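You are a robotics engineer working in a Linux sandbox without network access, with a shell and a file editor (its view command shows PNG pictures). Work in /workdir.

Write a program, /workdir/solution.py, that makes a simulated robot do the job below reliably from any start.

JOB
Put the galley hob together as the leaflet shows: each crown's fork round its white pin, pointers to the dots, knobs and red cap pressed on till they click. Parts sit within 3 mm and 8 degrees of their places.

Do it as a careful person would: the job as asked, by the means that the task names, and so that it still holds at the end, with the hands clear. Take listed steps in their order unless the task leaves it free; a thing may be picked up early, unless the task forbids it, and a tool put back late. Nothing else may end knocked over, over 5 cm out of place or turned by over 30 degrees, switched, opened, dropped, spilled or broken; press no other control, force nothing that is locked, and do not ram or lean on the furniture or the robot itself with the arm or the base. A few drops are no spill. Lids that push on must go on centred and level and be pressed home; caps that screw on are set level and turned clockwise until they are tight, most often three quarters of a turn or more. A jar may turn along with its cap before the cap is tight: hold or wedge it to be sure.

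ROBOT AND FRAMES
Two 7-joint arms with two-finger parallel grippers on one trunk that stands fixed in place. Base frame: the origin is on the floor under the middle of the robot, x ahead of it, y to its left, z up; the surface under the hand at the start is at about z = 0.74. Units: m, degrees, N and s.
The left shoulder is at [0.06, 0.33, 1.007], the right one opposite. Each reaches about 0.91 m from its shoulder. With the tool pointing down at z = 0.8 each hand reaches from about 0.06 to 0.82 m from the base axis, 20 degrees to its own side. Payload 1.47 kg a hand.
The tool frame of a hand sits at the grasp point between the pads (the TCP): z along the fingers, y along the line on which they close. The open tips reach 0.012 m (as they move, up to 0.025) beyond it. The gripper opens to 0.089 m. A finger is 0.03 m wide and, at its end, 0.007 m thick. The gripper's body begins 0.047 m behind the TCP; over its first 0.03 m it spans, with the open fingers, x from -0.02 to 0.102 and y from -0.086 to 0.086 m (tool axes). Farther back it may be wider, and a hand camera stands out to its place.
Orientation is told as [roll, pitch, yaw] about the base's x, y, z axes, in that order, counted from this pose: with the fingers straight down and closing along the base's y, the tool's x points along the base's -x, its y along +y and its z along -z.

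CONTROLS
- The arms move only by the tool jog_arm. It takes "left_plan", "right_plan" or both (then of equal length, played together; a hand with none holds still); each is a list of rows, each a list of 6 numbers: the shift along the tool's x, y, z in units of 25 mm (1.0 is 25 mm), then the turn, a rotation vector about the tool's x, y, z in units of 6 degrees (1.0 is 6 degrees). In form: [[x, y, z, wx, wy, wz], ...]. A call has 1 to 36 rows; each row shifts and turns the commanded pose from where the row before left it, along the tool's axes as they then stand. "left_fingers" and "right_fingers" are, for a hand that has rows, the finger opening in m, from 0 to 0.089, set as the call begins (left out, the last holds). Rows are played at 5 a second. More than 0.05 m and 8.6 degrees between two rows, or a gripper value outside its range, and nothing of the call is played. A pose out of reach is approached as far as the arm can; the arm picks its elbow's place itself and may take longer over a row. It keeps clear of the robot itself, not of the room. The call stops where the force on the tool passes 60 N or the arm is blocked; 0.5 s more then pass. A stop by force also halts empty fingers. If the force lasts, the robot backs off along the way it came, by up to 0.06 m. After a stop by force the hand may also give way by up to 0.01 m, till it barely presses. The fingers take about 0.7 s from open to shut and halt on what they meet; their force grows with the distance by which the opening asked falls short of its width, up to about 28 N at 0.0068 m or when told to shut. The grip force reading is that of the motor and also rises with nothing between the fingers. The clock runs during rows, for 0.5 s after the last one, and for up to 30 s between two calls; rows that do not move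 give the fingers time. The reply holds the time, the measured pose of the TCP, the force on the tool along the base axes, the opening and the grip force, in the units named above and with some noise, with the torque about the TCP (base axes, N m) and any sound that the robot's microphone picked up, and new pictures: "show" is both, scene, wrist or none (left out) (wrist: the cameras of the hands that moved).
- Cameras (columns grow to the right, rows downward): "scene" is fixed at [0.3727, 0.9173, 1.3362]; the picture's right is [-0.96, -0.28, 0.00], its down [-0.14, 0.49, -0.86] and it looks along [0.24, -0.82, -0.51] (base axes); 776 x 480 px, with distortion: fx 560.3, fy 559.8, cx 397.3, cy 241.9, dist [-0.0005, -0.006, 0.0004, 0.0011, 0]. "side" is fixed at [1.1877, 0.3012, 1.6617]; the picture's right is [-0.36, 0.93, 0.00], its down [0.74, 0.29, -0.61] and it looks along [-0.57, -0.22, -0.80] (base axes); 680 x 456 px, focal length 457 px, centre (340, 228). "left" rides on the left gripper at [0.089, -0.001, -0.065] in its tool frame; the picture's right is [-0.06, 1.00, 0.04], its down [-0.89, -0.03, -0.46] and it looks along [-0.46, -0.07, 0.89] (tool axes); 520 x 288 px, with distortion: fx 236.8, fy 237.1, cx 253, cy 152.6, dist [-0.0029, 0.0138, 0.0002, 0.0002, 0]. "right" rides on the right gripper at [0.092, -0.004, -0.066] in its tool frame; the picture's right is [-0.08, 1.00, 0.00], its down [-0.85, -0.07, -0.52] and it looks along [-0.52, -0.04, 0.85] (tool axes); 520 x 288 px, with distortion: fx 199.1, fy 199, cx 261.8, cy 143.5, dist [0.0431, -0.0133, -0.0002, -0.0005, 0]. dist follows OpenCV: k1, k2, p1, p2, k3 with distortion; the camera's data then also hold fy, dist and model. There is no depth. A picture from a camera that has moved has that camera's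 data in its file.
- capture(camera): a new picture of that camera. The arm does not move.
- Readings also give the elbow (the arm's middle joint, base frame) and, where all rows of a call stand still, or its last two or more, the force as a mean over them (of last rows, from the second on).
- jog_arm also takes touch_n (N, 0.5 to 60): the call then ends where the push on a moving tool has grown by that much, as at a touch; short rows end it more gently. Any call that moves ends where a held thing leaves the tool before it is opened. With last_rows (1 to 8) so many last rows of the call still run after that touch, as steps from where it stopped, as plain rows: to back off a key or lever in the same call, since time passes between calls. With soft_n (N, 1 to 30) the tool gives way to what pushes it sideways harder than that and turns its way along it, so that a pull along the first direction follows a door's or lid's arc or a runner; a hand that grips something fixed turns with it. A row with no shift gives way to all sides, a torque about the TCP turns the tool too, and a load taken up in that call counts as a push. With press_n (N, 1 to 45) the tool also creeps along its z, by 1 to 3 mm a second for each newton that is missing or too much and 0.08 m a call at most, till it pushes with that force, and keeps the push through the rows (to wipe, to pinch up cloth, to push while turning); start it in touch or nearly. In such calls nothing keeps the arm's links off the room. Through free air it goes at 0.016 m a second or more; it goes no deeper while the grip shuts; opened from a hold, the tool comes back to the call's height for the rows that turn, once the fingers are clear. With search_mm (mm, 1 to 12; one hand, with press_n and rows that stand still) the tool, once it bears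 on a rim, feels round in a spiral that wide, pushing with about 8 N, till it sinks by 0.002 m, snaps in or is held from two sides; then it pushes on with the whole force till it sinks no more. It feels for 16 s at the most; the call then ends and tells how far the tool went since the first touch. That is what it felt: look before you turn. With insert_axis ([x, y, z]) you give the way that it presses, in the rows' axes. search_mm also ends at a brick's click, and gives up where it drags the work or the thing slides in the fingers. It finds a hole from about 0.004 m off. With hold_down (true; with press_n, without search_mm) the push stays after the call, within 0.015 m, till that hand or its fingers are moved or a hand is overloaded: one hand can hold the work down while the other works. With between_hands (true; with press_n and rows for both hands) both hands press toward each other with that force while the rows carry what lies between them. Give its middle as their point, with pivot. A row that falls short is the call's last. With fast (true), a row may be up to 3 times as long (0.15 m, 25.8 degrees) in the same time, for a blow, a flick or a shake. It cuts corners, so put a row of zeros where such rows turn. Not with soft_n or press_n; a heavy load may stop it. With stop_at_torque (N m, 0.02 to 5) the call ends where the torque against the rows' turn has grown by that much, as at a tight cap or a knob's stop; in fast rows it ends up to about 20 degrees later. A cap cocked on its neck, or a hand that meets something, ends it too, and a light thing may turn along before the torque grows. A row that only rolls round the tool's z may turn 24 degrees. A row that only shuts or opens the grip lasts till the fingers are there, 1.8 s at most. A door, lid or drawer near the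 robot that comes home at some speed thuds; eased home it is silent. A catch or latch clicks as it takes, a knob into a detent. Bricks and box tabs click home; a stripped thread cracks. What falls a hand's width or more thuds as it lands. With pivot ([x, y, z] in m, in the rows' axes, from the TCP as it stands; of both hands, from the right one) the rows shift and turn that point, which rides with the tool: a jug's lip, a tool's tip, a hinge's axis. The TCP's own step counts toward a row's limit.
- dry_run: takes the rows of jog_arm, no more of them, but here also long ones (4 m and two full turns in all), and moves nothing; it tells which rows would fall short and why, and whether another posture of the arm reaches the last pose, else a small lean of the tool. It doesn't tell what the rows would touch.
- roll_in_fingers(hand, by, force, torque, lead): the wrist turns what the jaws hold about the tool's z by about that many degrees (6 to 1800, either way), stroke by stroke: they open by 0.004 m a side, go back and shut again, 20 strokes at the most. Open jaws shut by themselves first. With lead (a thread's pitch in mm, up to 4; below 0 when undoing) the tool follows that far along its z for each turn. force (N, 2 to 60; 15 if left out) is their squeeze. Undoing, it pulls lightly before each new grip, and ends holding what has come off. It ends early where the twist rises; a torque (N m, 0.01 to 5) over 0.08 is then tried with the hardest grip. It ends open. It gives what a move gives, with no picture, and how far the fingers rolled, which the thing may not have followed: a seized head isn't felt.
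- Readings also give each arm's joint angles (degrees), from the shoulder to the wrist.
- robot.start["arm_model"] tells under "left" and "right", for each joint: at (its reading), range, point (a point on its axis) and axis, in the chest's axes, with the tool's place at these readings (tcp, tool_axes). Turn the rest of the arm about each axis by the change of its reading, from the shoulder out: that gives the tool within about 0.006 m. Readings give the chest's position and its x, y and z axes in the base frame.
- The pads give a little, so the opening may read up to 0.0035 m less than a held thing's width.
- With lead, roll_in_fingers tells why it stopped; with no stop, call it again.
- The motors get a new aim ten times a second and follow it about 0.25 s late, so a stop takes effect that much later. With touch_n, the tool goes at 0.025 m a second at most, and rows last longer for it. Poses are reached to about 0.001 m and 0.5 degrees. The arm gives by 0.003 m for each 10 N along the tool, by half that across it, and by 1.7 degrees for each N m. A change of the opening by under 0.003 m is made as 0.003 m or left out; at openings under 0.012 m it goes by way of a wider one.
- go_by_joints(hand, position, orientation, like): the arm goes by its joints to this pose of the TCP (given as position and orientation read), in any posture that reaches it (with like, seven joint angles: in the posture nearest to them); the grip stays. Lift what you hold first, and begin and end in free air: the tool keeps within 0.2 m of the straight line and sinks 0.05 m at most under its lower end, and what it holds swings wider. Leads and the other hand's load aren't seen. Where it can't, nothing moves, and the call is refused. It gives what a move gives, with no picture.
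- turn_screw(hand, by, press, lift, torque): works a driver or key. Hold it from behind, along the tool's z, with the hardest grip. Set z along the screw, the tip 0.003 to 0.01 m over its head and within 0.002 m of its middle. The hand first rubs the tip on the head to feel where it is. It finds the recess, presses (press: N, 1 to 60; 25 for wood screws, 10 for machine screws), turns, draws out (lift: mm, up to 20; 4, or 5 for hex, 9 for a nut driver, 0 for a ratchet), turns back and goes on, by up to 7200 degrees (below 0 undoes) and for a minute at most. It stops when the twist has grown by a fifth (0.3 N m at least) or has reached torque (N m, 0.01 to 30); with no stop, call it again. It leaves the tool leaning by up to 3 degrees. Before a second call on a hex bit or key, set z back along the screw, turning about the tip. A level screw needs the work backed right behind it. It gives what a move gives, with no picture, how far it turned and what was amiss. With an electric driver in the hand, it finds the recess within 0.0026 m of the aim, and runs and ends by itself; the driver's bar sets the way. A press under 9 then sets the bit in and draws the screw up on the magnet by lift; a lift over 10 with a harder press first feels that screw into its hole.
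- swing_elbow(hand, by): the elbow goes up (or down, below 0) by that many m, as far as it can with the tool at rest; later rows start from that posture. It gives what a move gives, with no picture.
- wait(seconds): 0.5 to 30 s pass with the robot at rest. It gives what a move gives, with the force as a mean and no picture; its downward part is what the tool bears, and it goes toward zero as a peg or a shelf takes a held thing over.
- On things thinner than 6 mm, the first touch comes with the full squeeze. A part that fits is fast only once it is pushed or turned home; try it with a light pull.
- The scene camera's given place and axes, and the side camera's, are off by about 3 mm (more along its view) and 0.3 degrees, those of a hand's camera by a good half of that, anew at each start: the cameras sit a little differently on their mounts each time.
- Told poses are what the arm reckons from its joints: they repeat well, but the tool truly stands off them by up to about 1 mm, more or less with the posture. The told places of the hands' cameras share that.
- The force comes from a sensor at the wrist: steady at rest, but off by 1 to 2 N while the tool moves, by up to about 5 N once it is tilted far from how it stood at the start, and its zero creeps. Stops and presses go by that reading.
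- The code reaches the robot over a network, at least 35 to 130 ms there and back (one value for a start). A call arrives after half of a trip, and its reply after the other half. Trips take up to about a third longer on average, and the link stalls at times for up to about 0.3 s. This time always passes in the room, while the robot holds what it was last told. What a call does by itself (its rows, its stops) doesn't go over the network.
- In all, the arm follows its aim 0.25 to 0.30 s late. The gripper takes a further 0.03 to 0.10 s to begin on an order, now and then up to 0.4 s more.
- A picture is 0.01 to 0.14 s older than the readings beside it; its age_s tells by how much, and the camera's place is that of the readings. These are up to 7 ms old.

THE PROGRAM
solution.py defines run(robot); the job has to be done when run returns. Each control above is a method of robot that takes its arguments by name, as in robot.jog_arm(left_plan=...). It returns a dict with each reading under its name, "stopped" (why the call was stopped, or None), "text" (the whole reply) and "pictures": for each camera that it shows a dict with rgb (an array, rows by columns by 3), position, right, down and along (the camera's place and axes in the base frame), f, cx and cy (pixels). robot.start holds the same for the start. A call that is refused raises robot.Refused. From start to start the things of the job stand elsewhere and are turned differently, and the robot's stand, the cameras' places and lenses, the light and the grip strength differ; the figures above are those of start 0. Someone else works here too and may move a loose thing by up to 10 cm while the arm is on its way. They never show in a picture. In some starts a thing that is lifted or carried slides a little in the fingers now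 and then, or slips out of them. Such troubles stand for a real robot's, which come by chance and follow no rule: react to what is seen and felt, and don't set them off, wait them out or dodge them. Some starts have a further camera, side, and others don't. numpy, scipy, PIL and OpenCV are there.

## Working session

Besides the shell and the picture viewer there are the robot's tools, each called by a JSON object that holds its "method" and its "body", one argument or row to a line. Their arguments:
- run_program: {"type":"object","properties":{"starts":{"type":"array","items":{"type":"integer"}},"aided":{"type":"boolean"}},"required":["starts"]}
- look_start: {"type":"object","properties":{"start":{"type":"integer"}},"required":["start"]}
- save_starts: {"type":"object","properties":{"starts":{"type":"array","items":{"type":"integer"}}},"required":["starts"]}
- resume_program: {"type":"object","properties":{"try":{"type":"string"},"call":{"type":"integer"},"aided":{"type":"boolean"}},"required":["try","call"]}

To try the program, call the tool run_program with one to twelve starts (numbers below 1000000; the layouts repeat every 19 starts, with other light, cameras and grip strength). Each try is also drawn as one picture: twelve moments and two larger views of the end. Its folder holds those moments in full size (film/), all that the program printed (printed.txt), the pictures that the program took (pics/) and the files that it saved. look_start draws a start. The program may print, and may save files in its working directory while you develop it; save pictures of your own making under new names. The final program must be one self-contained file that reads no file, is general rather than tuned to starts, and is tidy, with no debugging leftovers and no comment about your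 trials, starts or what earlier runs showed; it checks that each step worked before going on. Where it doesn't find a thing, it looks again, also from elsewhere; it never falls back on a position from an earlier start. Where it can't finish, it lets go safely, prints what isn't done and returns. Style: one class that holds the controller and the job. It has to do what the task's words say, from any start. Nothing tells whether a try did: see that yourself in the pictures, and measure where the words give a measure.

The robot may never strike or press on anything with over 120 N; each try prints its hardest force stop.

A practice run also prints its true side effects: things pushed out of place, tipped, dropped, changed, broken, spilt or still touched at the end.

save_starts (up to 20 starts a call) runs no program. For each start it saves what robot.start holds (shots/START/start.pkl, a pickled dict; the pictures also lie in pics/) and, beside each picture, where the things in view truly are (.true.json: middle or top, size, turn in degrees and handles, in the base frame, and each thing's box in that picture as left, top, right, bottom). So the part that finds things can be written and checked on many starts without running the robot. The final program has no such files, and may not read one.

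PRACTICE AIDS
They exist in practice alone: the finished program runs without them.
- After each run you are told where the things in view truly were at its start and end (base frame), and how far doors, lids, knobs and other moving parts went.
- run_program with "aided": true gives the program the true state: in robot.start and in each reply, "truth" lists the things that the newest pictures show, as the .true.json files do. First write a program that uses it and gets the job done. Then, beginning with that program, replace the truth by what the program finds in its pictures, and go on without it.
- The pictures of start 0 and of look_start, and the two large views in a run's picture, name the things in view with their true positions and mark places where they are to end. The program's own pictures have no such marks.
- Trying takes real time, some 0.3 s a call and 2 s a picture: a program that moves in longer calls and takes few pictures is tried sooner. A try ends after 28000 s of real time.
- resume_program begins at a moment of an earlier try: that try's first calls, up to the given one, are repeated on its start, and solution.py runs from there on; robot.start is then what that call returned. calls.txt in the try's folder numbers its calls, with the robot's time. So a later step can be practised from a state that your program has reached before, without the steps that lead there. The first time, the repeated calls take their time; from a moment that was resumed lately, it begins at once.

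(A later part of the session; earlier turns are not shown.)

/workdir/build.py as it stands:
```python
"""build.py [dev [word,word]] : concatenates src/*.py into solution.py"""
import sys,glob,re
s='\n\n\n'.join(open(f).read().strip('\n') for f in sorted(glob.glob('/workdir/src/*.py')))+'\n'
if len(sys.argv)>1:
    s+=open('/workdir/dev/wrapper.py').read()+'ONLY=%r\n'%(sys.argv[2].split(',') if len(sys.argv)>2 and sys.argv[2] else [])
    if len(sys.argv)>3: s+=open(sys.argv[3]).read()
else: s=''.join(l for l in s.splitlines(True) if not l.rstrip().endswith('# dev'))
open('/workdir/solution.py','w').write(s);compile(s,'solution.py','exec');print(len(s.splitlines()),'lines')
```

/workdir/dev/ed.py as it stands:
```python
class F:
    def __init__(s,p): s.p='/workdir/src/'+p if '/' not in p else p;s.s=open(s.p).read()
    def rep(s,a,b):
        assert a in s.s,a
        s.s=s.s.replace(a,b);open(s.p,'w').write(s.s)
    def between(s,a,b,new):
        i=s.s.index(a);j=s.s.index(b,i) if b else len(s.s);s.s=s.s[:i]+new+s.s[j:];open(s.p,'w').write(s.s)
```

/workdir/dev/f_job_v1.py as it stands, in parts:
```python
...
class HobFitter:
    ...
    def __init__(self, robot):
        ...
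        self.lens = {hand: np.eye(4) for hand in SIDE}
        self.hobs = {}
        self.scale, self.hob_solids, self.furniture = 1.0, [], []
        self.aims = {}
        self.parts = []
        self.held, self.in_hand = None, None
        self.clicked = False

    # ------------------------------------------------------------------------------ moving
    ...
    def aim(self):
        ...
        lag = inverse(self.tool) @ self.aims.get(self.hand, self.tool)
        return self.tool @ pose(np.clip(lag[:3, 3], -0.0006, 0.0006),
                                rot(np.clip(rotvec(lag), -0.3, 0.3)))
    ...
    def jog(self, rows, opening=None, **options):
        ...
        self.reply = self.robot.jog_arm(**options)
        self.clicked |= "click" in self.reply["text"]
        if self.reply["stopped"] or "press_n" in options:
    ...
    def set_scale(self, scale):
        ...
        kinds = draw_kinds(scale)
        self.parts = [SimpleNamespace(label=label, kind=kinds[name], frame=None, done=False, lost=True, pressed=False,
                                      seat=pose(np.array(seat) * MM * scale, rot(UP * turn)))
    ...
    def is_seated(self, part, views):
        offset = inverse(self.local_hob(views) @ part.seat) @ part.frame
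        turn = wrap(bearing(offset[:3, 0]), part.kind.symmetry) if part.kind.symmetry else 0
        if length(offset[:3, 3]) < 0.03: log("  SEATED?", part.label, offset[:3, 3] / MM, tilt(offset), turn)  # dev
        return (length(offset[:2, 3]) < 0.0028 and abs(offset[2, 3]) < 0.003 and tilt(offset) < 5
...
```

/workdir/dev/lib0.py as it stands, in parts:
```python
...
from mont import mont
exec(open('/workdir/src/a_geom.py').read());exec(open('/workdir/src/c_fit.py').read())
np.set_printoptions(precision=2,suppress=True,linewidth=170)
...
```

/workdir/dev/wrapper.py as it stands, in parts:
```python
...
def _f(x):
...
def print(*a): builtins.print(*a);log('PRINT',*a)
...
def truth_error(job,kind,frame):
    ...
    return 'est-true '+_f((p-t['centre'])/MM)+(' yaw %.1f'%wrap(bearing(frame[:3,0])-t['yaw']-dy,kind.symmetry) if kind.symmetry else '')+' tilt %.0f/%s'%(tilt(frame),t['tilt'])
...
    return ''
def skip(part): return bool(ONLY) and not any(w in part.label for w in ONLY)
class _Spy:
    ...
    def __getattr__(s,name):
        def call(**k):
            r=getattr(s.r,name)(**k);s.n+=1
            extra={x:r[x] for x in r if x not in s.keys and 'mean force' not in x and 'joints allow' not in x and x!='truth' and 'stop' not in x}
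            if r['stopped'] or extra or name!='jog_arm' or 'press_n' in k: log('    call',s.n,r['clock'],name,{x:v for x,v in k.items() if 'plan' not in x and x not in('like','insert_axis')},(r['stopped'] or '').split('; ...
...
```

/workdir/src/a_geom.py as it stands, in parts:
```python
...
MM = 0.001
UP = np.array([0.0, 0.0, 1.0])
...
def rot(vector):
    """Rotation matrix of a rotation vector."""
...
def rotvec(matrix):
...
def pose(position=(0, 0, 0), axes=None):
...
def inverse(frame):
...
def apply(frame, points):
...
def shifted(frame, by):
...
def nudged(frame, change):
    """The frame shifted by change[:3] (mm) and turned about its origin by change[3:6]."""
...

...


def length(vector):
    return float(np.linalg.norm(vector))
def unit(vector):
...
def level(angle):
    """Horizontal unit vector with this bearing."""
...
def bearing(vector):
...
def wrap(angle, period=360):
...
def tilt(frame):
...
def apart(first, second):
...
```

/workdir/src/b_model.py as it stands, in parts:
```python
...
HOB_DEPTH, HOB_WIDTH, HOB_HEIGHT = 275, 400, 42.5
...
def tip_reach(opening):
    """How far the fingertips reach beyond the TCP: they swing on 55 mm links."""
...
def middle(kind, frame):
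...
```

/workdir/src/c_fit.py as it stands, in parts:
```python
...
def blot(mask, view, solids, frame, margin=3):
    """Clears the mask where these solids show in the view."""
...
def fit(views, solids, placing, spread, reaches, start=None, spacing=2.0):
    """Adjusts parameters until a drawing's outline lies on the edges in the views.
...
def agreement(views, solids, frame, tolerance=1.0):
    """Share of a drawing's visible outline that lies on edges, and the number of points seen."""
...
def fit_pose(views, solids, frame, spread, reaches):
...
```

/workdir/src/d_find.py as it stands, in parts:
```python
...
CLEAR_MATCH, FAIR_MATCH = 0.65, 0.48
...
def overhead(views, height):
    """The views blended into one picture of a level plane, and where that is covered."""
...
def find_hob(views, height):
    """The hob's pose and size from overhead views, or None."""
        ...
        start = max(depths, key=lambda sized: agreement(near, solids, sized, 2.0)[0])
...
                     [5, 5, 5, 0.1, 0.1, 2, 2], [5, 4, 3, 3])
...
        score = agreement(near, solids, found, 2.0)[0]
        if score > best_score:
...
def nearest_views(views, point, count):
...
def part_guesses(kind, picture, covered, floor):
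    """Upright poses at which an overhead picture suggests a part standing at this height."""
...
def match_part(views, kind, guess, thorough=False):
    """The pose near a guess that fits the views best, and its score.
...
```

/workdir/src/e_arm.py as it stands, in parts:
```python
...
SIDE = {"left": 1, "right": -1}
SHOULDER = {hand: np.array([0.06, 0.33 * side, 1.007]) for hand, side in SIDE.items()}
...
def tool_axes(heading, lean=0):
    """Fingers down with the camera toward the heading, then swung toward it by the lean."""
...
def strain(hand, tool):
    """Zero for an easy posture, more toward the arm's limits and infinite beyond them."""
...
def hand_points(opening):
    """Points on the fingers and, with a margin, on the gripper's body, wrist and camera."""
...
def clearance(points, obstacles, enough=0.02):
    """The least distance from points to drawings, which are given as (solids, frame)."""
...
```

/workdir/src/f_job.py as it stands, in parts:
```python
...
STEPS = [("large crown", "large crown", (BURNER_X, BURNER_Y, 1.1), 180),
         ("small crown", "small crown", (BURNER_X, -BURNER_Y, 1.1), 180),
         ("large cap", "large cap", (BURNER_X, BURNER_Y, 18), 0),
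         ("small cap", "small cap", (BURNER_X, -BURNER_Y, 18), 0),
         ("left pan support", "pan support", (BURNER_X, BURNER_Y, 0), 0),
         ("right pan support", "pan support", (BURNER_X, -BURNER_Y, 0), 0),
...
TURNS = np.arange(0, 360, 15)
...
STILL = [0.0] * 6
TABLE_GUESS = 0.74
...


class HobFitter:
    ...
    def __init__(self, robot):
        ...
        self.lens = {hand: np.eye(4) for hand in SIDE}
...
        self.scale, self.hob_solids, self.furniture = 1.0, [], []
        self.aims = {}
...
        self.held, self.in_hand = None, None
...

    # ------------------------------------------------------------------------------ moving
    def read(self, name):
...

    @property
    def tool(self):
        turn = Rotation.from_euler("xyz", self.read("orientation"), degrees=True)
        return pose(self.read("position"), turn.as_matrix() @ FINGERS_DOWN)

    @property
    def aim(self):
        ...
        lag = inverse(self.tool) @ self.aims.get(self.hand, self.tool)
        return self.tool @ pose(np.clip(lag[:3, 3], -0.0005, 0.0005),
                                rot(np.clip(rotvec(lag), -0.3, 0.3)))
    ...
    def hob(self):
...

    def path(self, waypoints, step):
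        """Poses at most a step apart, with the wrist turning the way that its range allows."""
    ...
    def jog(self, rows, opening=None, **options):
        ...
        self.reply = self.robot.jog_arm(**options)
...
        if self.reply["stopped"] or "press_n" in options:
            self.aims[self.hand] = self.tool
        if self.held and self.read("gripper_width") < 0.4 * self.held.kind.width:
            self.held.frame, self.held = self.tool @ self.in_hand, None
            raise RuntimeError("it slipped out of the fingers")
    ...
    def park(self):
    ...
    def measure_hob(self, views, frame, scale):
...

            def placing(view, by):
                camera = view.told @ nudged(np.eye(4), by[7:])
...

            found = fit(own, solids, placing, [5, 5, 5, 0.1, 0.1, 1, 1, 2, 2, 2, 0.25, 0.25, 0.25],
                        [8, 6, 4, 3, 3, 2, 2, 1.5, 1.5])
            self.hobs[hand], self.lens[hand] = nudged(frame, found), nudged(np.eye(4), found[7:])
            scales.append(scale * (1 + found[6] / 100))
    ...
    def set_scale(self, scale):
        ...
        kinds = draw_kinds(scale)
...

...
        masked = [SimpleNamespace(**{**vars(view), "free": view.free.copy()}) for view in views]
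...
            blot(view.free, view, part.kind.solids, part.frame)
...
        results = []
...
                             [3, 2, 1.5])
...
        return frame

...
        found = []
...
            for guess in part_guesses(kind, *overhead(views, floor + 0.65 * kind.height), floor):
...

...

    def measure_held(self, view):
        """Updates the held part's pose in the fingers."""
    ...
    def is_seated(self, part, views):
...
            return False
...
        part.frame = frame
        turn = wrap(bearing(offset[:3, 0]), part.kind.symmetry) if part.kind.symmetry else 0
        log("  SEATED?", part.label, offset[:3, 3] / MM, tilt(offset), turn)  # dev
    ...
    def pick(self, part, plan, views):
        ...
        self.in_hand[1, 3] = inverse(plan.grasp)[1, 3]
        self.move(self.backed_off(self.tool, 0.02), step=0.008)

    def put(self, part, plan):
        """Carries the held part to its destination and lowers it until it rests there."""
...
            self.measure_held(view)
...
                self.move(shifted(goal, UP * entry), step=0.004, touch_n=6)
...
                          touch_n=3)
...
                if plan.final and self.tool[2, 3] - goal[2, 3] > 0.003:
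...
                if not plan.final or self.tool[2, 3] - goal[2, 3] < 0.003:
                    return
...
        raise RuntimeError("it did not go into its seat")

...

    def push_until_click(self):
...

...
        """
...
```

```bash
cd /workdir && cp src/f_job.py dev/f_job_v1.py && cat > /tmp/e1.py <<'EOF'
exec(open('/workdir/dev/ed.py').read())
f=F('f_job.py')
f.rep('''TABLE_GUESS = 0.74
''','''TABLE_GUESS = 0.74
TRIES_PER_PART = 12
''')
f.rep('''        self.hobs = {}
        self.scale''','''        self.hobs, self.hob_lost = {}, True
        self.scale''')
f.rep('''        self.parts = []
        self.held, self.in_hand = None, None
        self.clicked = False
''','''        self.parts = [SimpleNamespace(label=label, frame=None, lost=True, pressed=False, done=False)
                      for label, *_ in STEPS]
        self.held, self.in_hand = None, None
        self.sounds = ""
''')
f.rep("np.clip(lag[:3, 3], -0.0006, 0.0006)","np.clip(lag[:3, 3], -0.0005, 0.0005)")
f.rep('''    def path(self''','''    @property
    def clicked(self):
        """Whether the part in work has snapped on, and has not popped off since."""
        return self.sounds.rfind("snap") > self.sounds.rfind("pop")

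    def path(self''')
f.between('''        self.clicked |=''','''            self.held.frame, self.held =''','''        self.sounds += str(self.reply.get("heard", ""))
        if self.reply["stopped"] or "press_n" in options:
            self.aims[self.hand] = self.tool
        if self.held and self.read("gripper_width") < 0.4 * self.held.kind.width:
''')
f.between('''            def placing(view, by):
                camera = view.told''','''            self.hobs[hand], self.lens''','''            def placing(view, by):
                camera = view.told @ nudged(np.eye(4), by[7:])
                return inverse(camera) @ resized(frame, by)

            found = fit(own, solids, placing, [5, 5, 5, 0.1, 0.1, 1, 1, 2, 2, 2, 0.25, 0.25, 0.25],
                        [8, 6, 4, 3, 3, 2, 2, 1.5, 1.5])
''')
f.between('''        self.parts = [SimpleNamespace(label=label, kind=kinds''','''    def measure_held''','''        for part, (_, name, seat, turn) in zip(self.parts, STEPS):
            part.kind, part.seat = kinds[name], pose(np.array(seat) * MM * scale, rot(UP * turn))

    def follow_hob(self, views):
        """The hob's pose as these views show it. If it has slid, the whole kit is taken along."""
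        masked = [SimpleNamespace(**{**vars(view), "free": view.free.copy()}) for view in views]
        known = [part for part in self.parts if part.frame is not None]
        for view, part in product(masked, known):
            blot(view.free, view, part.kind.solids, part.frame)
        slid = fit_pose(masked, self.hob_solids, self.hob, [6, 6, 0.01, 0.01, 0.01, 2],
                        [14, 10, 7, 5, 3])
        results = []
        for start, bonus in ((self.hob, 0.05), (slid, 0)):
            frame = fit_pose(masked, self.hob_solids, start, [1, 1, 0.5, 0.03, 0.03, 0.2],
                             [3, 2, 1.5])
            results.append((agreement(masked, self.hob_solids, frame, 1.3)[0] + bonus, frame))
        score, frame = max(results, key=lambda result: result[0])
        log("  hob", (frame - self.hob)[:3, 3] / MM, rotvec(frame @ inverse(self.hob))[2], results[0][0], results[1][0], truth_hob(self, frame))  # dev
        if score < 0.25:
            self.hob_lost = True
            raise RuntimeError("the hob is not where it was")
        turn = rot(UP * rotvec(frame @ inverse(self.hob)))
        slide = pose(axes=turn)
        slide[:2, 3] = (frame[:3, 3] - turn @ self.hob[:3, 3])[:2]
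        self.hobs = {hand: slide @ hob for hand, hob in self.hobs.items()}
        for part in known:
            part.frame = slide @ part.frame
        return frame

    def matches(self, views, kinds, floors):
        """Poses at which overhead views show parts on floors of these heights, the best first."""
        found = []
        for kind, floor in product(kinds, floors):
            for guess in part_guesses(kind, *overhead(views, floor + 0.65 * kind.height), floor):
                frame, score = match_part(nearest_views(views, middle(kind, guess), 3), kind, guess)
                if score > 0.2:
                    found.append((score, kind, frame))
        for score, kind, frame in sorted(found, key=lambda match: -match[0]): log("match", kind.name, frame, score, truth_error(self, kind, frame))  # dev
        return [match[1:] for match in sorted(found, key=lambda match: -match[0])]

    def is_vacant(self, kind, frame):
        """Whether no known part already accounts for a match."""
        return all(
            length((middle(part.kind, part.frame) - middle(kind, frame))[:2])
            > 0.7 * (kind.radius + part.kind.radius) for part in self.parts
            if part.frame is not None
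            and (part.kind.family == "support") == (kind.family == "support"))

    def find_kit(self):
        """Finds and measures the hob, and notes where the loose parts lie."""
        for shift in (0, 0.04, -0.04):
            views = self.survey(shift)
            found = find_hob(views, TABLE_GUESS + 0.052)
            if found:
                break
        else:
            raise RuntimeError("the hob was not found")
        self.hobs, self.hob_lost = dict.fromkeys(SIDE, found[0]), False
        self.set_scale(found[1])
        for part in self.parts:
            part.frame, part.lost = self.hob @ part.seat if part.done else None, not part.done
        self.measure_hob(views, *found)
        for view in views:
            blot(view.free, view, self.hob_solids[:1], self.hob, 1)
        kinds = {part.kind.name: part.kind for part in self.parts if part.lost}
        for kind, frame in self.matches(views, kinds.values(), [self.board_height]):
            takers = [part for part in self.parts if part.lost and part.kind is kind]
            if takers and self.is_vacant(kind, frame):
                takers[0].frame, takers[0].lost = frame, False
        for left, right in combinations(self.parts, 2):
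            if left.kind is right.kind and not (left.done or right.lost):
                right.frame, left.frame = sorted([left.frame, right.frame], key=lambda f: f[1, 3])

    def measure(self, part):
        """Measures a part's pose from close by. Gives the views, or None if it is not there."""
        kind = part.kind
        distance = 0.23 if kind.family == "support" else 0.19
        views = self.look_round(middle(kind, part.frame), distance)
        frame, score = match_part(views, kind, part.frame, thorough=True)
        log("  measured", part.label, self.hand, frame, score, truth_error(self, kind, frame))  # dev
        if score < FAIR_MATCH:
            return None
        part.frame, part.lost = frame, False
        return views

    def search(self, part):
        """Looks for a part around its last place, and then over the whole table."""
        for wide in (False, True)[part.frame is None:]:
            if wide:
                views = self.survey(np.random.uniform(-0.03, 0.03))
            else:
                views = self.look_round(np.append(part.frame[:2, 3], TABLE_GUESS), 0.33)
            part.frame = None
            floors = self.board_height, self.hob[2, 3]
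            candidates = [frame for kind, frame in self.matches(views, [part.kind], floors)
                          if self.is_vacant(kind, frame)
                          or apart(frame, self.hob @ part.seat) < 0.03]
            for part.frame in candidates[:3]:
                self.use(self.nearest_hand(part.frame))
                with suppress(RuntimeError):
                    if views := self.measure(part):
                        return views
            part.frame = None
        raise RuntimeError("it was not found")

    def nearest_hand(self, frame):
        return min(SIDE, key=lambda hand: (length(frame[:3, 3] - SHOULDER[hand])
                                           - 0.05 * (hand == self.hand)))

''')
f.rep('''    @property
    def clicked''','''    @property
    def board_height(self):
        return self.hob[2, 3] - HOB_HEIGHT * MM * self.scale - 0.002

    @property
    def clicked''')
f.between('''        offset = inverse(self.local_hob''','''        turn = wrap(bearing(offset''','''        frame = part.frame
        if apart(frame, self.hob @ part.seat) > 0.03:
            return False
        offset = inverse(self.follow_hob(views) @ part.seat) @ frame
        part.frame = frame
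''')
f.rep('if length(offset[:3, 3]) < 0.03: log','log')
f.between('''    def put(self''',None,'''    def put(self, part, plan):
        """Carries the held part to its destination and lowers it until it rests there."""
        entry = part.kind.travel + 0.002 if plan.final else 0.004
        lift = UP * (entry + 0.012)
        goal = self.hob @ plan.place @ inverse(self.in_hand)
        self.travel(shifted(goal, lift), look=True)
        for attempt in range(6):
            view, expected = self.view(), goal
            self.measure_held(view)
            goal = self.follow_hob([view]) @ plan.place @ inverse(self.in_hand)
            change = inverse(expected) @ goal
            if attempt % 2 or length(change[:3, 3]) < 0.003 and length(rotvec(change)) < 3:
                self.move(shifted(goal, UP * entry), step=0.004, touch_n=6)
                log("  entry", truth_error(self, part.kind, self.tool @ self.in_hand))  # dev
                self.move(shifted(goal, UP * entry), shifted(goal, -UP * 0.008), step=0.001,
                          touch_n=3)
                log("  touched", (self.tool - goal)[:3, 3] / MM, self.read("contact_force"), truth_error(self, part.kind, goal @ self.in_hand))  # dev
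                if plan.final and self.tool[2, 3] - goal[2, 3] > 0.003:
                    self.push(8, -UP, search_mm=3)
                    self.push(1, -UP)
                    log("  searched", (self.tool - goal)[:3, 3] / MM, self.read("contact_force"), truth_error(self, part.kind, goal @ self.in_hand))  # dev
                if not plan.final or self.tool[2, 3] - goal[2, 3] < 0.003:
                    return
                self.move(shifted(self.aim, UP * 0.012), step=0.006)
            self.move(shifted(goal, lift), step=0.008, look=True)
        raise RuntimeError("it did not go into its seat")

    def push(self, force, direction, **options):
        axis = unit(direction) @ self.tool[:3, :3]
        self.jog([STILL] * 8, press_n=force, insert_axis=axis.tolist(), **options)

    def push_until_click(self):
        """Presses down harder and harder until the click is heard or the part slides in the grip.

        The arm bends outward under load and would shove the hob away, so the push is slanted
        against that, by as much as the force on the tool shows to be needed.
        """
        start = self.tool
        direction = 0.3 * level(bearing(SHOULDER[self.hand] - start[:3, 3])) - UP
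        for force in (12, 26, 36, 45):
            if self.clicked or start[2, 3] - self.tool[2, 3] > 0.004:
                break
            self.push(force, direction)
            reaction = np.array(self.read("contact_force"))
            log("  pressed", force, self.clicked, (self.tool - start)[:3, 3] / MM, reaction, direction)  # dev
            self.push(1, direction)
            direction[:2] += np.clip(0.55 * reaction[:2] / force, -0.15, 0.15)

    def press_home(self, part):
        """Presses on the top of a knob or the red cap with the fingertips together."""
        top = apply(part.frame, UP * part.kind.height)
        points, obstacles = hand_points(0.0), self.obstacles(part)
        tools = [pose(top, tool_axes(turn, lean)) @ pose(-UP * tip_reach(0))
                 for lean, turn in product((0, 4, 8), TURNS)]
        tool = min(tools, key=lambda tool: strain(self.hand, tool) + (180 - tilt(tool)) / 2
                   - 200 * clearance(apply(tool, points), obstacles, 0.01))
        self.travel(shifted(tool, UP * 0.015), 0)
        self.move(shifted(tool, -UP * 0.005), step=0.002, touch_n=4)
        log("  on top", (self.tool - tool)[:3, 3] / MM)  # dev
        self.push_until_click()
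        self.move(shifted(self.tool, UP * 0.02))
        part.pressed = True

    def release(self):
        part, self.held = self.held, None
        part.frame = self.tool @ self.in_hand
        self.jog([STILL], opening=self.read("gripper_width") + 0.012)
        self.move(self.backed_off(self.aim, 0.035), step=0.012)

    def put_back(self, origin):
        """Returns the held part to where it was taken from."""
        self.travel(shifted(origin, UP * 0.02))
        self.move(shifted(origin, -UP * 0.005), step=0.002, touch_n=4)
        self.release()

    # ------------------------------------------------------------------------- the sequence

    def advance(self, part):
        """Measures a part and, unless it is seated, moves it a stage on."""
        if self.hob_lost:
            self.find_kit()
        if not part.lost and apart(part.frame, self.hob @ part.seat) > 0.02:
            with suppress(RuntimeError):
                self.use(self.plan(part).hand)
        views = not part.lost and self.measure(part) or self.search(part)
        snaps = part.kind.family in ("knob", "button")
        if self.is_seated(part, views):
            part.done = not snaps or self.clicked or part.pressed
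            if not part.done:
                self.press_home(part)
            return
        plan = self.plan(part)
        if plan.hand != self.hand:
            self.use(plan.hand)
            return
        self.pick(part, plan, views)
        origin, part.pressed = part.frame @ inverse(self.in_hand), False
        try:
            self.sounds = ""
            self.put(part, plan)
            if plan.final and snaps:
                self.push_until_click()
            self.release()
        finally:
            if self.held:
                self.put_back(origin)

    def fit_part(self, part):
        """Works on a part until it is seen in its seat. False if the tries run out."""
        self.sounds = ""
        if skip(part): return True  # dev
        for _ in range(TRIES_PER_PART):
            try:
                self.advance(part)
            except (RuntimeError, self.robot.Refused) as setback:
                print(f"{part.label}: {setback}")
                part.lost = True
            if part.done:
                break
        return part.done

    def run(self):
        try:
            for self.hand in SIDE:
                self.park()
            for part in self.parts:
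                if not self.fit_part(part):
                    break
        finally:
            with suppress(RuntimeError, self.robot.Refused):
                if self.held:
                    self.move(shifted(self.tool, -UP * 0.2), step=0.004, touch_n=4)
                    self.release()
            self.park()
            missing = [part.label for part in self.parts if not part.done]
            print("Not fitted: " + ", ".join(missing) if missing else "The hob is put together.")


def run(robot):
    HobFitter(robot).run()
''')
g=F('a_geom.py')
g.rep('''def length(vector)''','''def resized(frame, change):
    """The frame nudged by change[:6] and enlarged by change[6] per cent."""
    return nudged(frame, change) @ pose(axes=np.eye(3) * (1 + change[6] / 100))


def length(vector)''')
d=F('d_find.py')
d.between('''
        def sized(by):''','''        score = agreement(near, solids, found''','''        change = fit(near, solids, lambda view, by: inverse(view.camera) @ resized(start, by),
                     [5, 5, 5, 0.1, 0.1, 2, 2], [5, 4, 3, 3])
        found = resized(start, change)
''')
w=F('/workdir/dev/wrapper.py')
w.rep('def skip(part)','''def truth_hob(job,frame):
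    for t in job.reply.get('truth') or []:
        if t['name']=='hob pan': return 'hob-true '+_f((frame[:2,3]-t['centre'][:2])/MM)+' %.1f'%wrap(bearing(frame[:3,0])-t['yaw']-90)
    return ''
def skip(part)''')
w.rep("and x!='truth'}","and x!='truth' and 'stop' not in x}")
w.between("            for l in r['text']","            s.clock","")
EOF
python3 /tmp/e1.py && python3 build.py dev && cat > dev/t5.py <<'EOF'
# follow_hob on stored views
exec(open('/workdir/dev/lib.py').read())
def truth_hob(*a):return ''
out=[]
def log(*a,**k):
    if a[0]=='  hob':out.append(a)
for run in sys.argv[1:]:
    V=views(run);R=[]
    for i,v in enumerate(V):
        if not v.held or not v.truth:continue
        T=[t for t in v.truth if t['name']=='hob pan']
        if not T:continue
        t=T[0]
        for off in (0,1):
            j=HobFitter(SimpleNamespace(start={}));j.hand=v.hand;j.hobs={v.hand:shifted(v.hob,np.array([.03,.04,0])*off)};j.set_scale(v.scale)
            for p in j.parts:p.frame=v.frames[p.label] if p.label!=v.held else v.tool@v.in_hand
            try:F=j.follow_hob([v])
            except RuntimeError:F=j.hob
            if off:R[-1]+=[max(out[-1][3:5])];continue
            R.append([i,length(v.hob[:2,3]-t['centre'][:2])/MM,wrap(bearing(v.hob[:3,0])-t['yaw']-90),length(F[:2,3]-t['centre'][:2])/MM,wrap(bearing(F[:3,0])-t['yaw']-90),*out[-1][3:5]])
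    print(run);print(np.array(R)[:16])
EOF
python3 dev/t5.py 008_start0 008_start2
```

```text
1407 lines
008_start0
[[ 26.     0.61  -0.21   0.38  -0.23   0.91   0.86   0.08]
 [ 31.     0.43  -0.23   0.46  -0.24   0.92   0.87   0.08]
 [ 39.     0.43  -0.23   0.55  -0.22   0.91   0.86   0.07]
 [ 47.     0.61  -0.21   0.73  -0.26   0.96   0.91   0.08]
 [ 52.     0.43  -0.23   0.31  -0.27   1.01   0.96   0.08]
 [ 60.     0.43  -0.23   0.5   -0.34   0.98   0.93   0.07]
 [ 68.     0.43  -0.23   0.6   -0.26   0.93   0.89   0.07]
 [ 76.     0.61  -0.21   0.86  -0.19   0.93   0.88   0.09]
 [ 84.     0.43  -0.23   0.32  -0.26   0.9    0.85   0.06]
 [ 92.     1.83  -1.23   0.48  -0.35   0.56   0.85   0.06]
 [ 97.     3.22  -1.23   0.86  -0.07   0.35   0.85   0.06]
 [ 98.     3.22  -1.23   0.71  -0.07   0.56   0.84   0.07]
 [106.     1.98  -1.21   0.14  -0.37   0.78   0.85   0.07]
 [111.     3.15  -0.21   3.15  -0.21   0.11   0.07   0.08]
 [112.     1.9   -0.21   1.9   -0.21   0.12   0.05   0.08]
 [113.     3.85  -0.21   3.85  -0.21   0.11   0.07   0.08]]
008_start2
[[ 26.     0.45   0.26   0.75   0.26   0.88   0.83   0.08]
 [ 31.     0.58   0.27   0.55   0.25   0.9    0.85   0.08]
 [ 39.     0.58   0.27   0.54   0.23   0.92   0.87   0.05]
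 [ 44.     0.45   0.26   0.83   0.26   0.94   0.89   0.08]
 [ 49.     4.01   0.26   1.39  -0.16   0.33   0.89   0.07]
 [ 54.     4.01   0.26   1.36  -0.17   0.31   0.89   0.07]
 [ 62.     3.02   0.26   0.86  -0.06   0.98   0.93   0.05]
 [ 67.     2.62   0.27   0.38  -0.04   1.     0.95   0.06]
 [ 75.     2.62   0.27   0.5    0.06   1.     0.97   0.05]
 [ 83.     2.62   0.27   0.69   0.18   0.93   0.88   0.09]
 [ 88.     3.64   0.27   0.83   0.23   0.92   0.88   0.05]
 [ 96.     4.03   0.26   1.21   0.02   0.44   0.81   0.08]
 [104.     3.64   0.27   0.97   0.02   0.33   0.88   0.06]
 [109.     2.66   0.27   2.66   0.27   0.11   0.19   0.05]
 [117.     4.61   0.27   4.61   0.27   0.07   0.2    0.05]
 [122.     3.04   0.27   3.04   0.27   0.1    0.07   0.06]]
```

```bash
cd /workdir && cat > /tmp/e2.py <<'EOF'
exec(open('/workdir/dev/ed.py').read())
f=F('f_job.py')
f.rep('''        self.move(self.backed_off(self.tool, 0.02), step=0.008)
''','''        if (not self.move(self.backed_off(self.tool, 0.02), step=0.003, touch_n=7)
                and self.read("contact_force")[2] < -5):
            self.release()
            raise RuntimeError("it is held fast")
''')
f.rep('''        if self.is_seated(part, views):
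''','''        if self.is_seated(part, views) or self.clicked:
''')
EOF
python3 /tmp/e2.py && python3 build.py dev
```

```text
1410 lines
```

{"method": "run_program", "body": {
  "starts": [4,6,7,8,9,10],
  "aided": true
}}

```text
start 4: the program ran to its end; ended at 719 s after 252 calls; force stops 0; side effects: none; picture: runs/011_start4/film.png
truly, at the start (base frame, m): large burner crown middle [0.492, -0.418, 0.756], turned 10.0 degrees; large burner cap middle [0.582, -0.382, 0.752], turned -5.0 degrees; pan support middle [0.736, -0.347, 0.767], turned -99.0 degrees; small burner crown middle [0.627, 0.244, 0.756], turned -75.0 degrees; small burner cap middle [0.672, 0.396, 0.752], turned -59.0 degrees; pan support middle [0.797, 0.357, 0.765], turned -64.0 degrees; control knob middle [0.517, -0.318, 0.756], turned -55.0 degrees; control knob middle [0.602, 0.379, 0.756], turned 134.0 degrees; igniter cap middle [0.596, -0.444, 0.753], turned -4.0 degrees; hob pan middle [0.683, -0.02, 0.776], turned -95.0 degrees; hob kit board middle [0.671, -0.019, 0.742], turned -95.0 degrees
truly, at the end (base frame, m): large burner crown middle [0.716, 0.068, 0.796], turned -95.0 degrees; large burner cap middle [0.721, 0.068, 0.808], turned -38.0 degrees; pan support middle [0.705, -0.113, 0.806], turned -95.0 degrees; small burner crown middle [0.701, -0.112, 0.796], turned -94.0 degrees; small burner cap middle [0.706, -0.112, 0.808], turned -30.0 degrees; pan support middle [0.721, 0.068, 0.806], turned -95.0 degrees; control knob middle [0.584, -0.103, 0.798], turned -95.0 degrees; control knob middle [0.598, 0.078, 0.798], turned -94.0 degrees; igniter cap middle [0.591, -0.013, 0.794], turned -17.0 degrees; light bulb box middle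 [0.586, 0.579, 0.799], turned 158.0 degrees
small cap: it has been moved
The hob is put together.
calls 252 views 114 clock 719.3 real 762 cpu 38

start 6: the program ran to its end; ended at 685 s after 239 calls; force stops 0; side effects: none; picture: runs/011_start6/film.png
truly, at the start (base frame, m): large burner crown middle [0.598, -0.122, 0.758], turned -107.0 degrees; large burner cap middle [0.585, -0.323, 0.749], turned -13.0 degrees; pan support middle [0.747, -0.156, 0.77], turned 91.0 degrees; small burner crown middle [0.574, 0.374, 0.758], turned -67.0 degrees; small burner cap middle [0.594, 0.553, 0.751], turned 152.0 degrees; pan support middle [0.714, 0.45, 0.77], turned -7.0 degrees; control knob middle [0.471, 0.178, 0.756], turned 45.0 degrees; control knob middle [0.511, 0.42, 0.759], turned -127.0 degrees; igniter cap middle [0.478, -0.036, 0.749], turned 124.0 degrees; hob pan middle [0.659, 0.13, 0.779], turned -87.0 degrees; hob kit board middle [0.647, 0.129, 0.744], turned -87.0 degrees
truly, at the end (base frame, m): large burner crown middle [0.682, 0.226, 0.799], turned -87.0 degrees; large burner cap middle [0.687, 0.226, 0.812], turned -46.0 degrees; pan support middle [0.697, 0.039, 0.81], turned 93.0 degrees; small burner crown middle [0.691, 0.039, 0.799], turned -86.0 degrees; small burner cap middle [0.697, 0.039, 0.812], turned 92.0 degrees; pan support middle [0.687, 0.226, 0.81], turned -87.0 degrees; control knob middle [0.569, 0.033, 0.802], turned -86.0 degrees; control knob middle [0.559, 0.22, 0.802], turned -87.0 degrees; igniter cap middle [0.564, 0.126, 0.798], turned 145.0 degrees; light bulb box middle [0.478, 0.642, 0.8], turned 78.0 degrees
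The hob is put together.
calls 239 views 106 clock 684.5 real 775 cpu 31

start 7: the program ran to its end; ended at 1033 s after 335 calls; force stops 0; side effects: hob board was pushed out of place; picture: runs/011_start7/film.png
truly, at the start (base frame, m): large burner crown middle [0.605, -0.306, 0.748], turned -109.0 degrees; large burner cap middle [0.612, -0.418, 0.744], turned 1.0 degrees; pan support middle [0.751, -0.361, 0.761], turned -85.0 degrees; small burner crown middle [0.597, 0.218, 0.748], turned -69.0 degrees; small burner cap middle [0.585, 0.378, 0.744], turned 56.0 degrees; pan support middle [0.74, 0.291, 0.761], turned 96.0 degrees; control knob middle [0.583, -0.494, 0.746], turned 72.0 degrees; control knob middle [0.532, 0.268, 0.748], turned -129.0 degrees; igniter cap middle [0.506, -0.234, 0.744], turned 37.0 degrees; hob pan middle [0.677, -0.043, 0.771], turned -89.0 degrees; wood stain tin middle [0.754, -0.618, 0.789], turned 169.0 degrees; hob kit board middle [0.664, -0.043, 0.733], turned -89.0 degrees
truly, at the end (base frame, m): large burner crown middle [0.671, -0.1, 0.792], turned -90.0 degrees; large burner cap middle [0.676, -0.1, 0.806], turned -26.0 degrees; pan support middle [0.728, -0.488, 0.761], turned -85.0 degrees; small burner crown middle [0.67, -0.303, 0.792], turned -90.0 degrees; small burner cap middle [0.676, -0.302, 0.806], turned 63.0 degrees; pan support middle [0.625, 0.028, 0.792], turned -88.0 degrees; control knob middle [0.559, -0.579, 0.746], turned 67.0 degrees; control knob middle [0.544, 0.185, 0.748], turned -132.0 degrees; igniter cap middle [0.494, -0.315, 0.744], turned 34.0 degrees
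small cap: it slipped out of the fingers
left pan support: it slipped out of the fingers
left pan support: it slipped out of the fingers
left pan support: the fingers did not close on it
left pan support: the fingers did not close on it
left pan support: the fingers did not close on it
left pan support: the fingers did not close on it
left pan support: the fingers did not close on it
left pan support: the fingers did not close on it
left pan support: the fingers did not close on it
left pan support: the fingers did not close on it
left pan support: the fingers did not close on it
left pan support: the fingers did not close on it
Not fitted: left pan support, right pan support, left knob, right knob, red cap
calls 335 views 205 clock 1033.4 real 929 cpu 66

start 8: the program ran to its end; ended at 771 s after 268 calls; force stops 0; side effects: none; picture: runs/011_start8/film.png
truly, at the start (base frame, m): large burner crown middle [0.601, -0.299, 0.761], turned -113.0 degrees; large burner cap middle [0.569, -0.48, 0.751], turned -82.0 degrees; pan support middle [0.735, -0.35, 0.772], turned 174.0 degrees; small burner crown middle [0.628, 0.195, 0.761], turned -73.0 degrees; small burner cap middle [0.639, 0.3, 0.757], turned -3.0 degrees; pan support middle [0.783, 0.251, 0.772], turned 173.0 degrees; control knob middle [0.495, -0.397, 0.761], turned 134.0 degrees; control knob middle [0.568, 0.247, 0.761], turned -133.0 degrees; igniter cap middle [0.638, -0.442, 0.757], turned -34.0 degrees; hob pan middle [0.69, -0.056, 0.781], turned -93.0 degrees; hob kit board middle [0.678, -0.055, 0.747], turned -93.0 degrees
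truly, at the end (base frame, m): large burner crown middle [0.716, 0.033, 0.8], turned -93.0 degrees; large burner cap middle [0.721, 0.033, 0.813], turned 3.0 degrees; pan support middle [0.711, -0.15, 0.811], turned 177.0 degrees; small burner crown middle [0.707, -0.149, 0.8], turned -91.0 degrees; small burner cap middle [0.712, -0.149, 0.813], turned 179.0 degrees; pan support middle [0.722, 0.032, 0.811], turned 177.0 degrees; control knob middle [0.589, -0.144, 0.803], turned -93.0 degrees; control knob middle [0.598, 0.038, 0.803], turned -93.0 degrees; igniter cap middle [0.594, -0.053, 0.799], turned -9.0 degrees; wood stain tin middle [0.754, 0.518, 0.803], turned 57.0 degrees
large cap: it did not go into its seat
large cap: it slipped out of the fingers
The hob is put together.
calls 268 views 120 clock 770.7 real 826 cpu 32

start 9: the program ran to its end; ended at 993 s after 366 calls; force stops 0; side effects: hob board was pushed out of place; picture: runs/011_start9/film.png
truly, at the start (base frame, m): large burner crown middle [0.541, -0.332, 0.751], turned 26.0 degrees; large burner cap middle [0.691, -0.313, 0.747], turned 70.0 degrees; pan support middle [0.771, -0.177, 0.77], turned 97.0 degrees; small burner crown middle [0.463, 0.318, 0.751], turned -11.0 degrees; small burner cap middle [0.559, 0.502, 0.753], turned 7.0 degrees; pan support middle [0.687, 0.497, 0.77], turned -173.0 degrees; control knob middle [0.502, 0.017, 0.755], turned -63.0 degrees; control knob middle [0.502, 0.435, 0.757], turned -123.0 degrees; igniter cap middle [0.517, -0.123, 0.748], turned -124.0 degrees; hob pan middle [0.67, 0.139, 0.779], turned -83.0 degrees
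truly, at the end (base frame, m): large burner crown middle [0.701, 0.069, 0.801], turned -85.0 degrees; large burner cap middle [0.707, 0.07, 0.814], turned 117.0 degrees; pan support middle [0.772, -0.352, 0.77], turned 95.0 degrees; small burner crown middle [0.718, -0.13, 0.801], turned -86.0 degrees; small burner cap middle [0.724, -0.13, 0.814], turned 1.0 degrees; pan support middle [0.697, 0.067, 0.812], turned 95.0 degrees; control knob middle [0.489, -0.073, 0.752], turned 111.0 degrees; control knob middle [0.521, 0.268, 0.757], turned -125.0 degrees; igniter cap middle [0.503, -0.126, 0.748], turned -128.0 degrees; light bulb box middle [0.548, 0.719, 0.798], turned -61.0 degrees
left pan support: the hob is not where it was
Not fitted: left pan support, right pan support, left knob, right knob, red cap
calls 366 views 160 clock 992.5 real 1222 cpu 46

start 10: the program ran to its end; ended at 603 s after 220 calls; force stops 0; side effects: none; picture: runs/011_start10/film.png
truly, at the start (base frame, m): large burner crown middle [0.602, -0.404, 0.758], turned -117.0 degrees; large burner cap middle [0.595, -0.557, 0.754], turned 68.0 degrees; pan support middle [0.738, -0.456, 0.77], turned 78.0 degrees; small burner crown middle [0.664, 0.113, 0.758], turned -77.0 degrees; small burner cap middle [0.678, 0.272, 0.754], turned -6.0 degrees; pan support middle [0.824, 0.146, 0.77], turned 94.0 degrees; control knob middle [0.521, -0.19, 0.756], turned -36.0 degrees; control knob middle [0.611, 0.172, 0.758], turned -137.0 degrees; igniter cap middle [0.5, -0.567, 0.754], turned 179.0 degrees; hob pan middle [0.705, -0.154, 0.78], turned -97.0 degrees; hob kit board middle [0.693, -0.153, 0.743], turned -97.0 degrees; light bulb box middle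 [0.619, -0.734, 0.799], turned 23.0 degrees
truly, at the end (base frame, m): large burner crown middle [0.744, -0.06, 0.801], turned -97.0 degrees; large burner cap middle [0.75, -0.061, 0.814], turned 31.0 degrees; pan support middle [0.726, -0.255, 0.812], turned 83.0 degrees; small burner crown middle [0.719, -0.255, 0.801], turned -96.0 degrees; small burner cap middle [0.725, -0.255, 0.814], turned -29.0 degrees; pan support middle [0.749, -0.061, 0.812], turned 83.0 degrees; control knob middle [0.593, -0.239, 0.803], turned -97.0 degrees; control knob middle [0.617, -0.045, 0.803], turned -97.0 degrees; igniter cap middle [0.605, -0.142, 0.799], turned 57.0 degrees; light bulb box middle [0.619, -0.734, 0.799], turned 23.0 degrees
The hob is put together.
calls 220 views 99 clock 603.4 real 641 cpu 29
```

```bash
cd /workdir; for s in 9 7; do echo == $s; n=$(grep -n "plan left pan" runs/011_start$s/log.txt | head -1 | cut -d: -f1); sed -n "$n,\$p" runs/011_start$s/log.txt | grep -v "view\|^match" | head -42 | sed -e 's/stopped in row//' | cut -c1-190; done
```

```text
== 9
  plan left pan support left 0 8 True <0.0332 0.0998 0.0000 b0.0 t0.0> 0.32 0.32
      move 0.668 0.532 0.895 h90 l0 err [-2.33 -0.36 0.00] [0.10 0.00 0.16] [9 44 -42 75 29 70 56]
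    call 129 391.6 go_by_joints {'hand': 'left', 'position': [0.6657, 0.5317, 0.8951], 'orientation': [0.0, 0.1, -89.9]}  
      move 0.656 0.516 0.896 h-0 l30 err [-0.39 -0.69 0.19] [0.09 -0.10 0.21] [-41 20 23 116 7 16 -26]
      move 0.720 0.476 0.895 h-60 l0 err [0.15 0.08 0.10] [-0.09 -0.05 0.26] [-24 48 22 60 -17 74 -64]
  measured left pan support left <0.6866 0.4967 0.7443 b7.2 t0.1> 0.93 est-true [-0.42 -0.29 -1.26] yaw 0.2 tilt 0/0
  plan left pan support left 0 8 True <0.0332 0.0998 0.0000 b0.0 t0.0> 0.32 0.32
      move 0.640 0.491 0.846 h7 l8 err [-0.37 -0.16 0.08] [-0.06 -0.07 0.13] [-27 27 13 103 -7 42 -3]
  last look [-0.15 -0.28 -0.18] 0.94
  joint est-true [-0.48 -0.44 -1.35] yaw 0.2 tilt 0/0
      move 0.640 0.491 0.806 h7 l8 err [-0.16 -0.24 0.11] [0.06 -0.00 0.10] [-27 31 12 104 -8 37 -3]
  gripped -0.01 [-0.40 0.90 0.10]
      move 0.639 0.491 0.826 h7 l8 err [0.10 0.07 1.10] [0.22 -0.17 0.13] [-27 29 12 103 -7 39 -3]
      move 0.639 0.491 0.876 h7 l8 err [0.20 -0.30 0.30] [-0.03 0.20 -0.00] [-27 25 13 101 -6 45 -4]
      move 0.643 0.236 0.871 h7 l8 err [1.06 5.77 2.53] [0.64 -0.31 1.00] [-6 24 18 104 -14 45 26]
  in hand 0.24 [0.55 0.45 0.24 0.29 0.26 0.04] 0.20 [-2.44 -0.31 1.37 -0.18 -5.85 2.13]
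    held est-true [21.4 1.20 20.5] yaw -1.1 tilt 1/42
  hob [0.48 -0.04 -0.09] 0.01 0.11 0.07 hob-true [-4.05 172.3] 0.9
      move 0.644 0.241 0.886 h8 l8 err [-0.40 -2.30 -4.30] [0.62 0.59 0.10] [-5 24 18 102 -14 48 27]
      move 0.639 0.491 0.826 h7 l8 err [1.91 -3.86 -1.20] [-0.25 -0.43 -0.44] [-26 29 12 104 -6 38 -4]
    call 140 419.8 jog_arm {'touch_n': 4}  3 (left hand): TOUCH 
      stop [-0.10 1.00 -4.10] 0.639 0.491 0.801 h7 l8 err [2.81 -3.76 22.7] [-0.14 -0.52 -0.53] [-26 30 11 103 -6 38 -4]
      move 0.642 0.487 0.859 h7 l9 err [-0.03 0.01 0.23] [-0.33 0.16 -0.05] [-26 26 12 102 -5 43 -5]
PRINT left pan support: the hob is not where it was
      move 0.642 0.487 0.872 h7 l8 err [-0.20 0.30 0.60] [-0.53 0.24 0.13] [-27 26 12 101 -4 45 -6]
      move 0.676 0.745 0.983 h1 l30 err [0.30 1.18 -0.54] [-0.10 0.40 0.19] [-48 39 16 69 9 48 -41]
      move 0.559 0.626 0.984 h-2 l25 err [0.45 0.17 -0.25] [0.10 0.20 -0.03] [-53 7 19 112 17 40 -47]
      move 0.678 0.506 0.983 h-2 l30 err [0.89 -0.10 0.06] [-0.16 0.31 0.01] [-38 16 22 106 7 30 -25]
      move 0.556 0.385 0.984 h3 l25 err [0.80 -0.41 0.55] [-0.10 0.19 0.02] [-36 -11 29 133 13 31 -12]
      move 0.674 0.262 0.983 h7 l30 err [1.14 0.15 -0.44] [0.15 0.22 0.00] [-27 13 37 111 -29 31 35]
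    call 149 437.1 go_by_joints {'hand': 'left', 'position': [0.6749, 0.2626, 0.9821], 'orientation': [-0.2, 29.8, -173.1]}  
      move 0.555 0.145 0.984 h7 l25 err [0.76 -0.11 0.05] [0.26 0.13 0.21] [16 -2 7 124 -20 38 45]
      move 0.380 0.550 1.030 h35 l0 err [0.60 0.00 1.50] [-0.11 0.16 -0.00] [-4 -19 -25 123 -8 74 8]
      move 0.554 -0.605 0.988 h2 l25 err [0.05 -0.25 0.88] [0.19 -0.40 -0.15] [0 4 -33 115 26 41 -51]
      move 0.673 -0.486 0.986 h2 l30 err [0.80 -0.65 1.45] [0.10 -0.30 0.04] [7 14 -25 107 28 32 -37]
      move 0.554 -0.365 0.988 h-3 l25 err [-0.49 -0.59 0.58] [-0.01 -0.20 -0.17] [15 -12 -19 135 -7 31 4]
      move 0.672 -0.242 0.986 h-7 l30 err [0.12 0.28 0.85] [0.15 -0.22 0.10] [21 10 -12 112 -12 28 26]
      move 0.553 -0.124 0.988 h-7 l25 err [-0.28 -0.42 1.18] [0.26 -0.13 -0.06] [31 -2 -5 123 -21 39 48]
      move 0.672 -0.004 0.986 h-3 l30 err [0.30 -0.14 1.25] [0.16 -0.31 -0.18] [36 26 -5 88 -21 41 47]
      move 0.647 -0.050 0.945 h26 l30 err [0.27 -0.19 0.51] [0.25 -0.32 -0.02] [17 18 8 109 -5 21 3]
      move 0.647 -0.062 0.899 h98 l5 err [0.59 -0.51 0.04] [-0.07 -0.21 -0.25] [7 39 22 76 -10 65 -69]
      move 0.631 -0.075 0.881 h24 l0 err [0.85 0.01 0.21] [0.13 -0.05 -0.08] [18 34 7 82 -4 62 2]
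== 7
  plan left pan support left 0 0 True <0.0337 0.1012 0.0000 b0.0 t0.0> 0.49 0.49
      move 0.380 -0.550 1.030 h-35 l0 err [0.80 -0.10 -0.70] [-0.02 0.14 0.10] [10 -22 -37 123 -14 74 13]
    call 157 466.3 go_by_joints {'hand': 'right', 'position': [0.3808, -0.5501, 1.0293], 'orientation': [0.1, -0.1, 145.1]}  
      move 0.742 0.306 0.901 h72 l0 err [-0.47 0.13 -2.17] [-0.35 0.22 0.00] [1 49 0 55 0 75 73]
      move 0.689 0.310 0.891 h-18 l30 err [0.29 0.21 -0.15] [0.21 0.35 0.15] [-24 22 25 115 1 16 -21]
      move 0.742 0.275 0.901 h-93 l0 err [-0.45 0.72 -0.87] [0.21 0.19 0.20] [-8 52 27 53 -22 78 -79]
  measured left pan support left <0.7400 0.2906 0.7365 b6.2 t0.0> 0.90 est-true [-0.02 -0.41 0.30] yaw 0.2 tilt 0/0
  plan left pan support left 0 0 True <0.0337 0.1012 0.0000 b0.0 t0.0> 0.06 0.06
      move 0.695 0.286 0.839 h6 l0 err [0.11 0.83 -0.69] [0.00 0.11 -0.03] [-5 40 12 81 -9 59 15]
  last look [-0.04 0.08 -0.05] 0.92
  joint est-true [-0.02 -0.36 0.28] yaw 0.2 tilt 0/0
      move 0.695 0.286 0.799 h6 l0 err [-0.61 1.34 -0.20] [0.02 0.08 0.01] [-4 43 11 83 -9 54 15]
  gripped 0.20 [0.20 -0.50 0.10]
      move 0.694 0.287 0.819 h6 l0 err [-0.80 0.50 -0.70] [-0.04 0.40 0.20] [-5 42 11 82 -9 57 15]
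      move 0.693 0.287 0.867 h6 l0 err [-0.90 -0.20 -0.80] [-0.00 0.00 -0.10] [-5 38 12 80 -8 62 14]
      move 0.663 0.058 0.864 h1 l0 err [3.92 4.53 4.47] [0.53 -1.00 1.33] [13 44 16 70 -13 66 32]
  in hand 0.19 [0.15 0.54 0.05 -0.11 0.10 -0.02] 0.18 [1.50 0.07 -4.26 0.20 -3.98 0.69]
    held est-true [3.32 -10.5 15.1] yaw -0.7 tilt 1/19
  hob [-0.15 -0.21 -0.02] -0.00 0.09 0.08 hob-true [18.4 144.1] 6.0
      move 0.667 0.063 0.879 h2 l1 err [-2.20 -2.80 -2.70] [-0.11 0.20 -0.20] [13 44 16 69 -13 67 32]
    call 168 497.2 jog_arm {}  8 (left hand): the held thing left the tool 
PRINT left pan support: it slipped out of the fingers
      move 0.684 0.202 0.888 h4 l1 err [-0.20 -0.30 -0.90] [0.00 0.00 0.00] [1 38 14 77 -9 66 20]
      move 0.641 0.726 0.985 h1 l30 err [-0.74 0.61 -0.11] [0.18 -0.10 0.04] [-47 29 11 84 17 43 -47]
      move 0.523 0.608 0.989 h-2 l25 err [-0.26 0.55 -0.12] [-0.10 -0.30 0.09] [-48 0 12 121 23 41 -52]
      move 0.641 0.489 0.985 h-2 l30 err [-0.26 0.15 0.39] [-0.09 -0.10 0.16] [-36 8 19 116 14 28 -29]
      move 0.522 0.365 0.989 h3 l25 err [-0.66 0.47 -0.32] [-0.09 -0.01 0.22] [-34 -20 29 140 18 33 -14]
      move 0.641 0.240 0.985 h7 l30 err [-0.25 0.25 0.69] [-0.09 -0.01 0.15] [-38 7 50 118 -29 30 39]
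    call 175 514.0 go_by_joints {'hand': 'left', 'position': [0.6403, 0.2403, 0.9852], 'orientation': [0.1, 30.0, -172.8]}  
      move 0.522 0.123 0.989 h7 l25 err [0.48 0.37 0.18] [0.10 -0.09 0.22] [18 -6 9 128 -21 39 49]
      move 0.380 0.550 1.030 h35 l0 err [-1.20 -0.30 -0.50] [0.00 0.00 0.40] [0 -20 -29 124 -10 74 10]
      move 0.531 -0.620 0.994 h2 l25 err [0.91 0.77 -0.44] [-0.09 0.10 0.23] [-27 2 -8 117 22 42 -51]
      move 0.650 -0.501 0.991 h2 l30 err [-0.01 1.06 0.46] [0.18 -0.09 0.39] [-17 9 0 112 19 31 -34]
      move 0.530 -0.377 0.994 h-3 l25 err [-0.05 -0.82 -0.44] [0.17 -0.11 0.12] [-12 -16 5 138 5 32 -7]
      move 0.647 -0.253 0.991 h-7 l30 err [-0.34 0.19 -0.14] [-0.11 -0.19 0.45] [-9 5 19 118 -20 28 30]
      move 0.529 -0.135 0.994 h-7 l25 err [-0.48 0.45 -0.04] [0.14 -0.32 0.20] [0 -8 26 128 -15 38 43]
      move 0.648 -0.017 0.991 h-3 l30 err [-0.64 0.60 -0.04] [0.17 -0.01 0.02] [8 23 28 94 -39 45 58]
      move 0.613 -0.211 0.940 h14 l30 err [-0.53 0.13 0.25] [-0.19 0.06 -0.03] [-24 5 36 129 -6 16 3]
    call 185 541.6 go_by_joints {'hand': 'right', 'position': [0.6129, -0.2112, 0.9407], 'orientation': [0.2, 29.9, -166.4]}  
      move 0.635 -0.220 0.900 h86 l5 err [0.02 -0.57 0.34] [-0.28 0.22 -0.10] [1 25 8 95 1 58 -76]
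      move 0.601 -0.229 0.882 h12 l0 err [-0.71 -0.42 0.26] [-0.06 0.29 0.20] [13 20 -2 105 1 55 -2]
      move 0.615 -0.232 0.900 h-64 l5 err [0.20 -0.17 -0.06] [-0.22 0.00 0.07] [24 21 -14 101 0 56 75]
```

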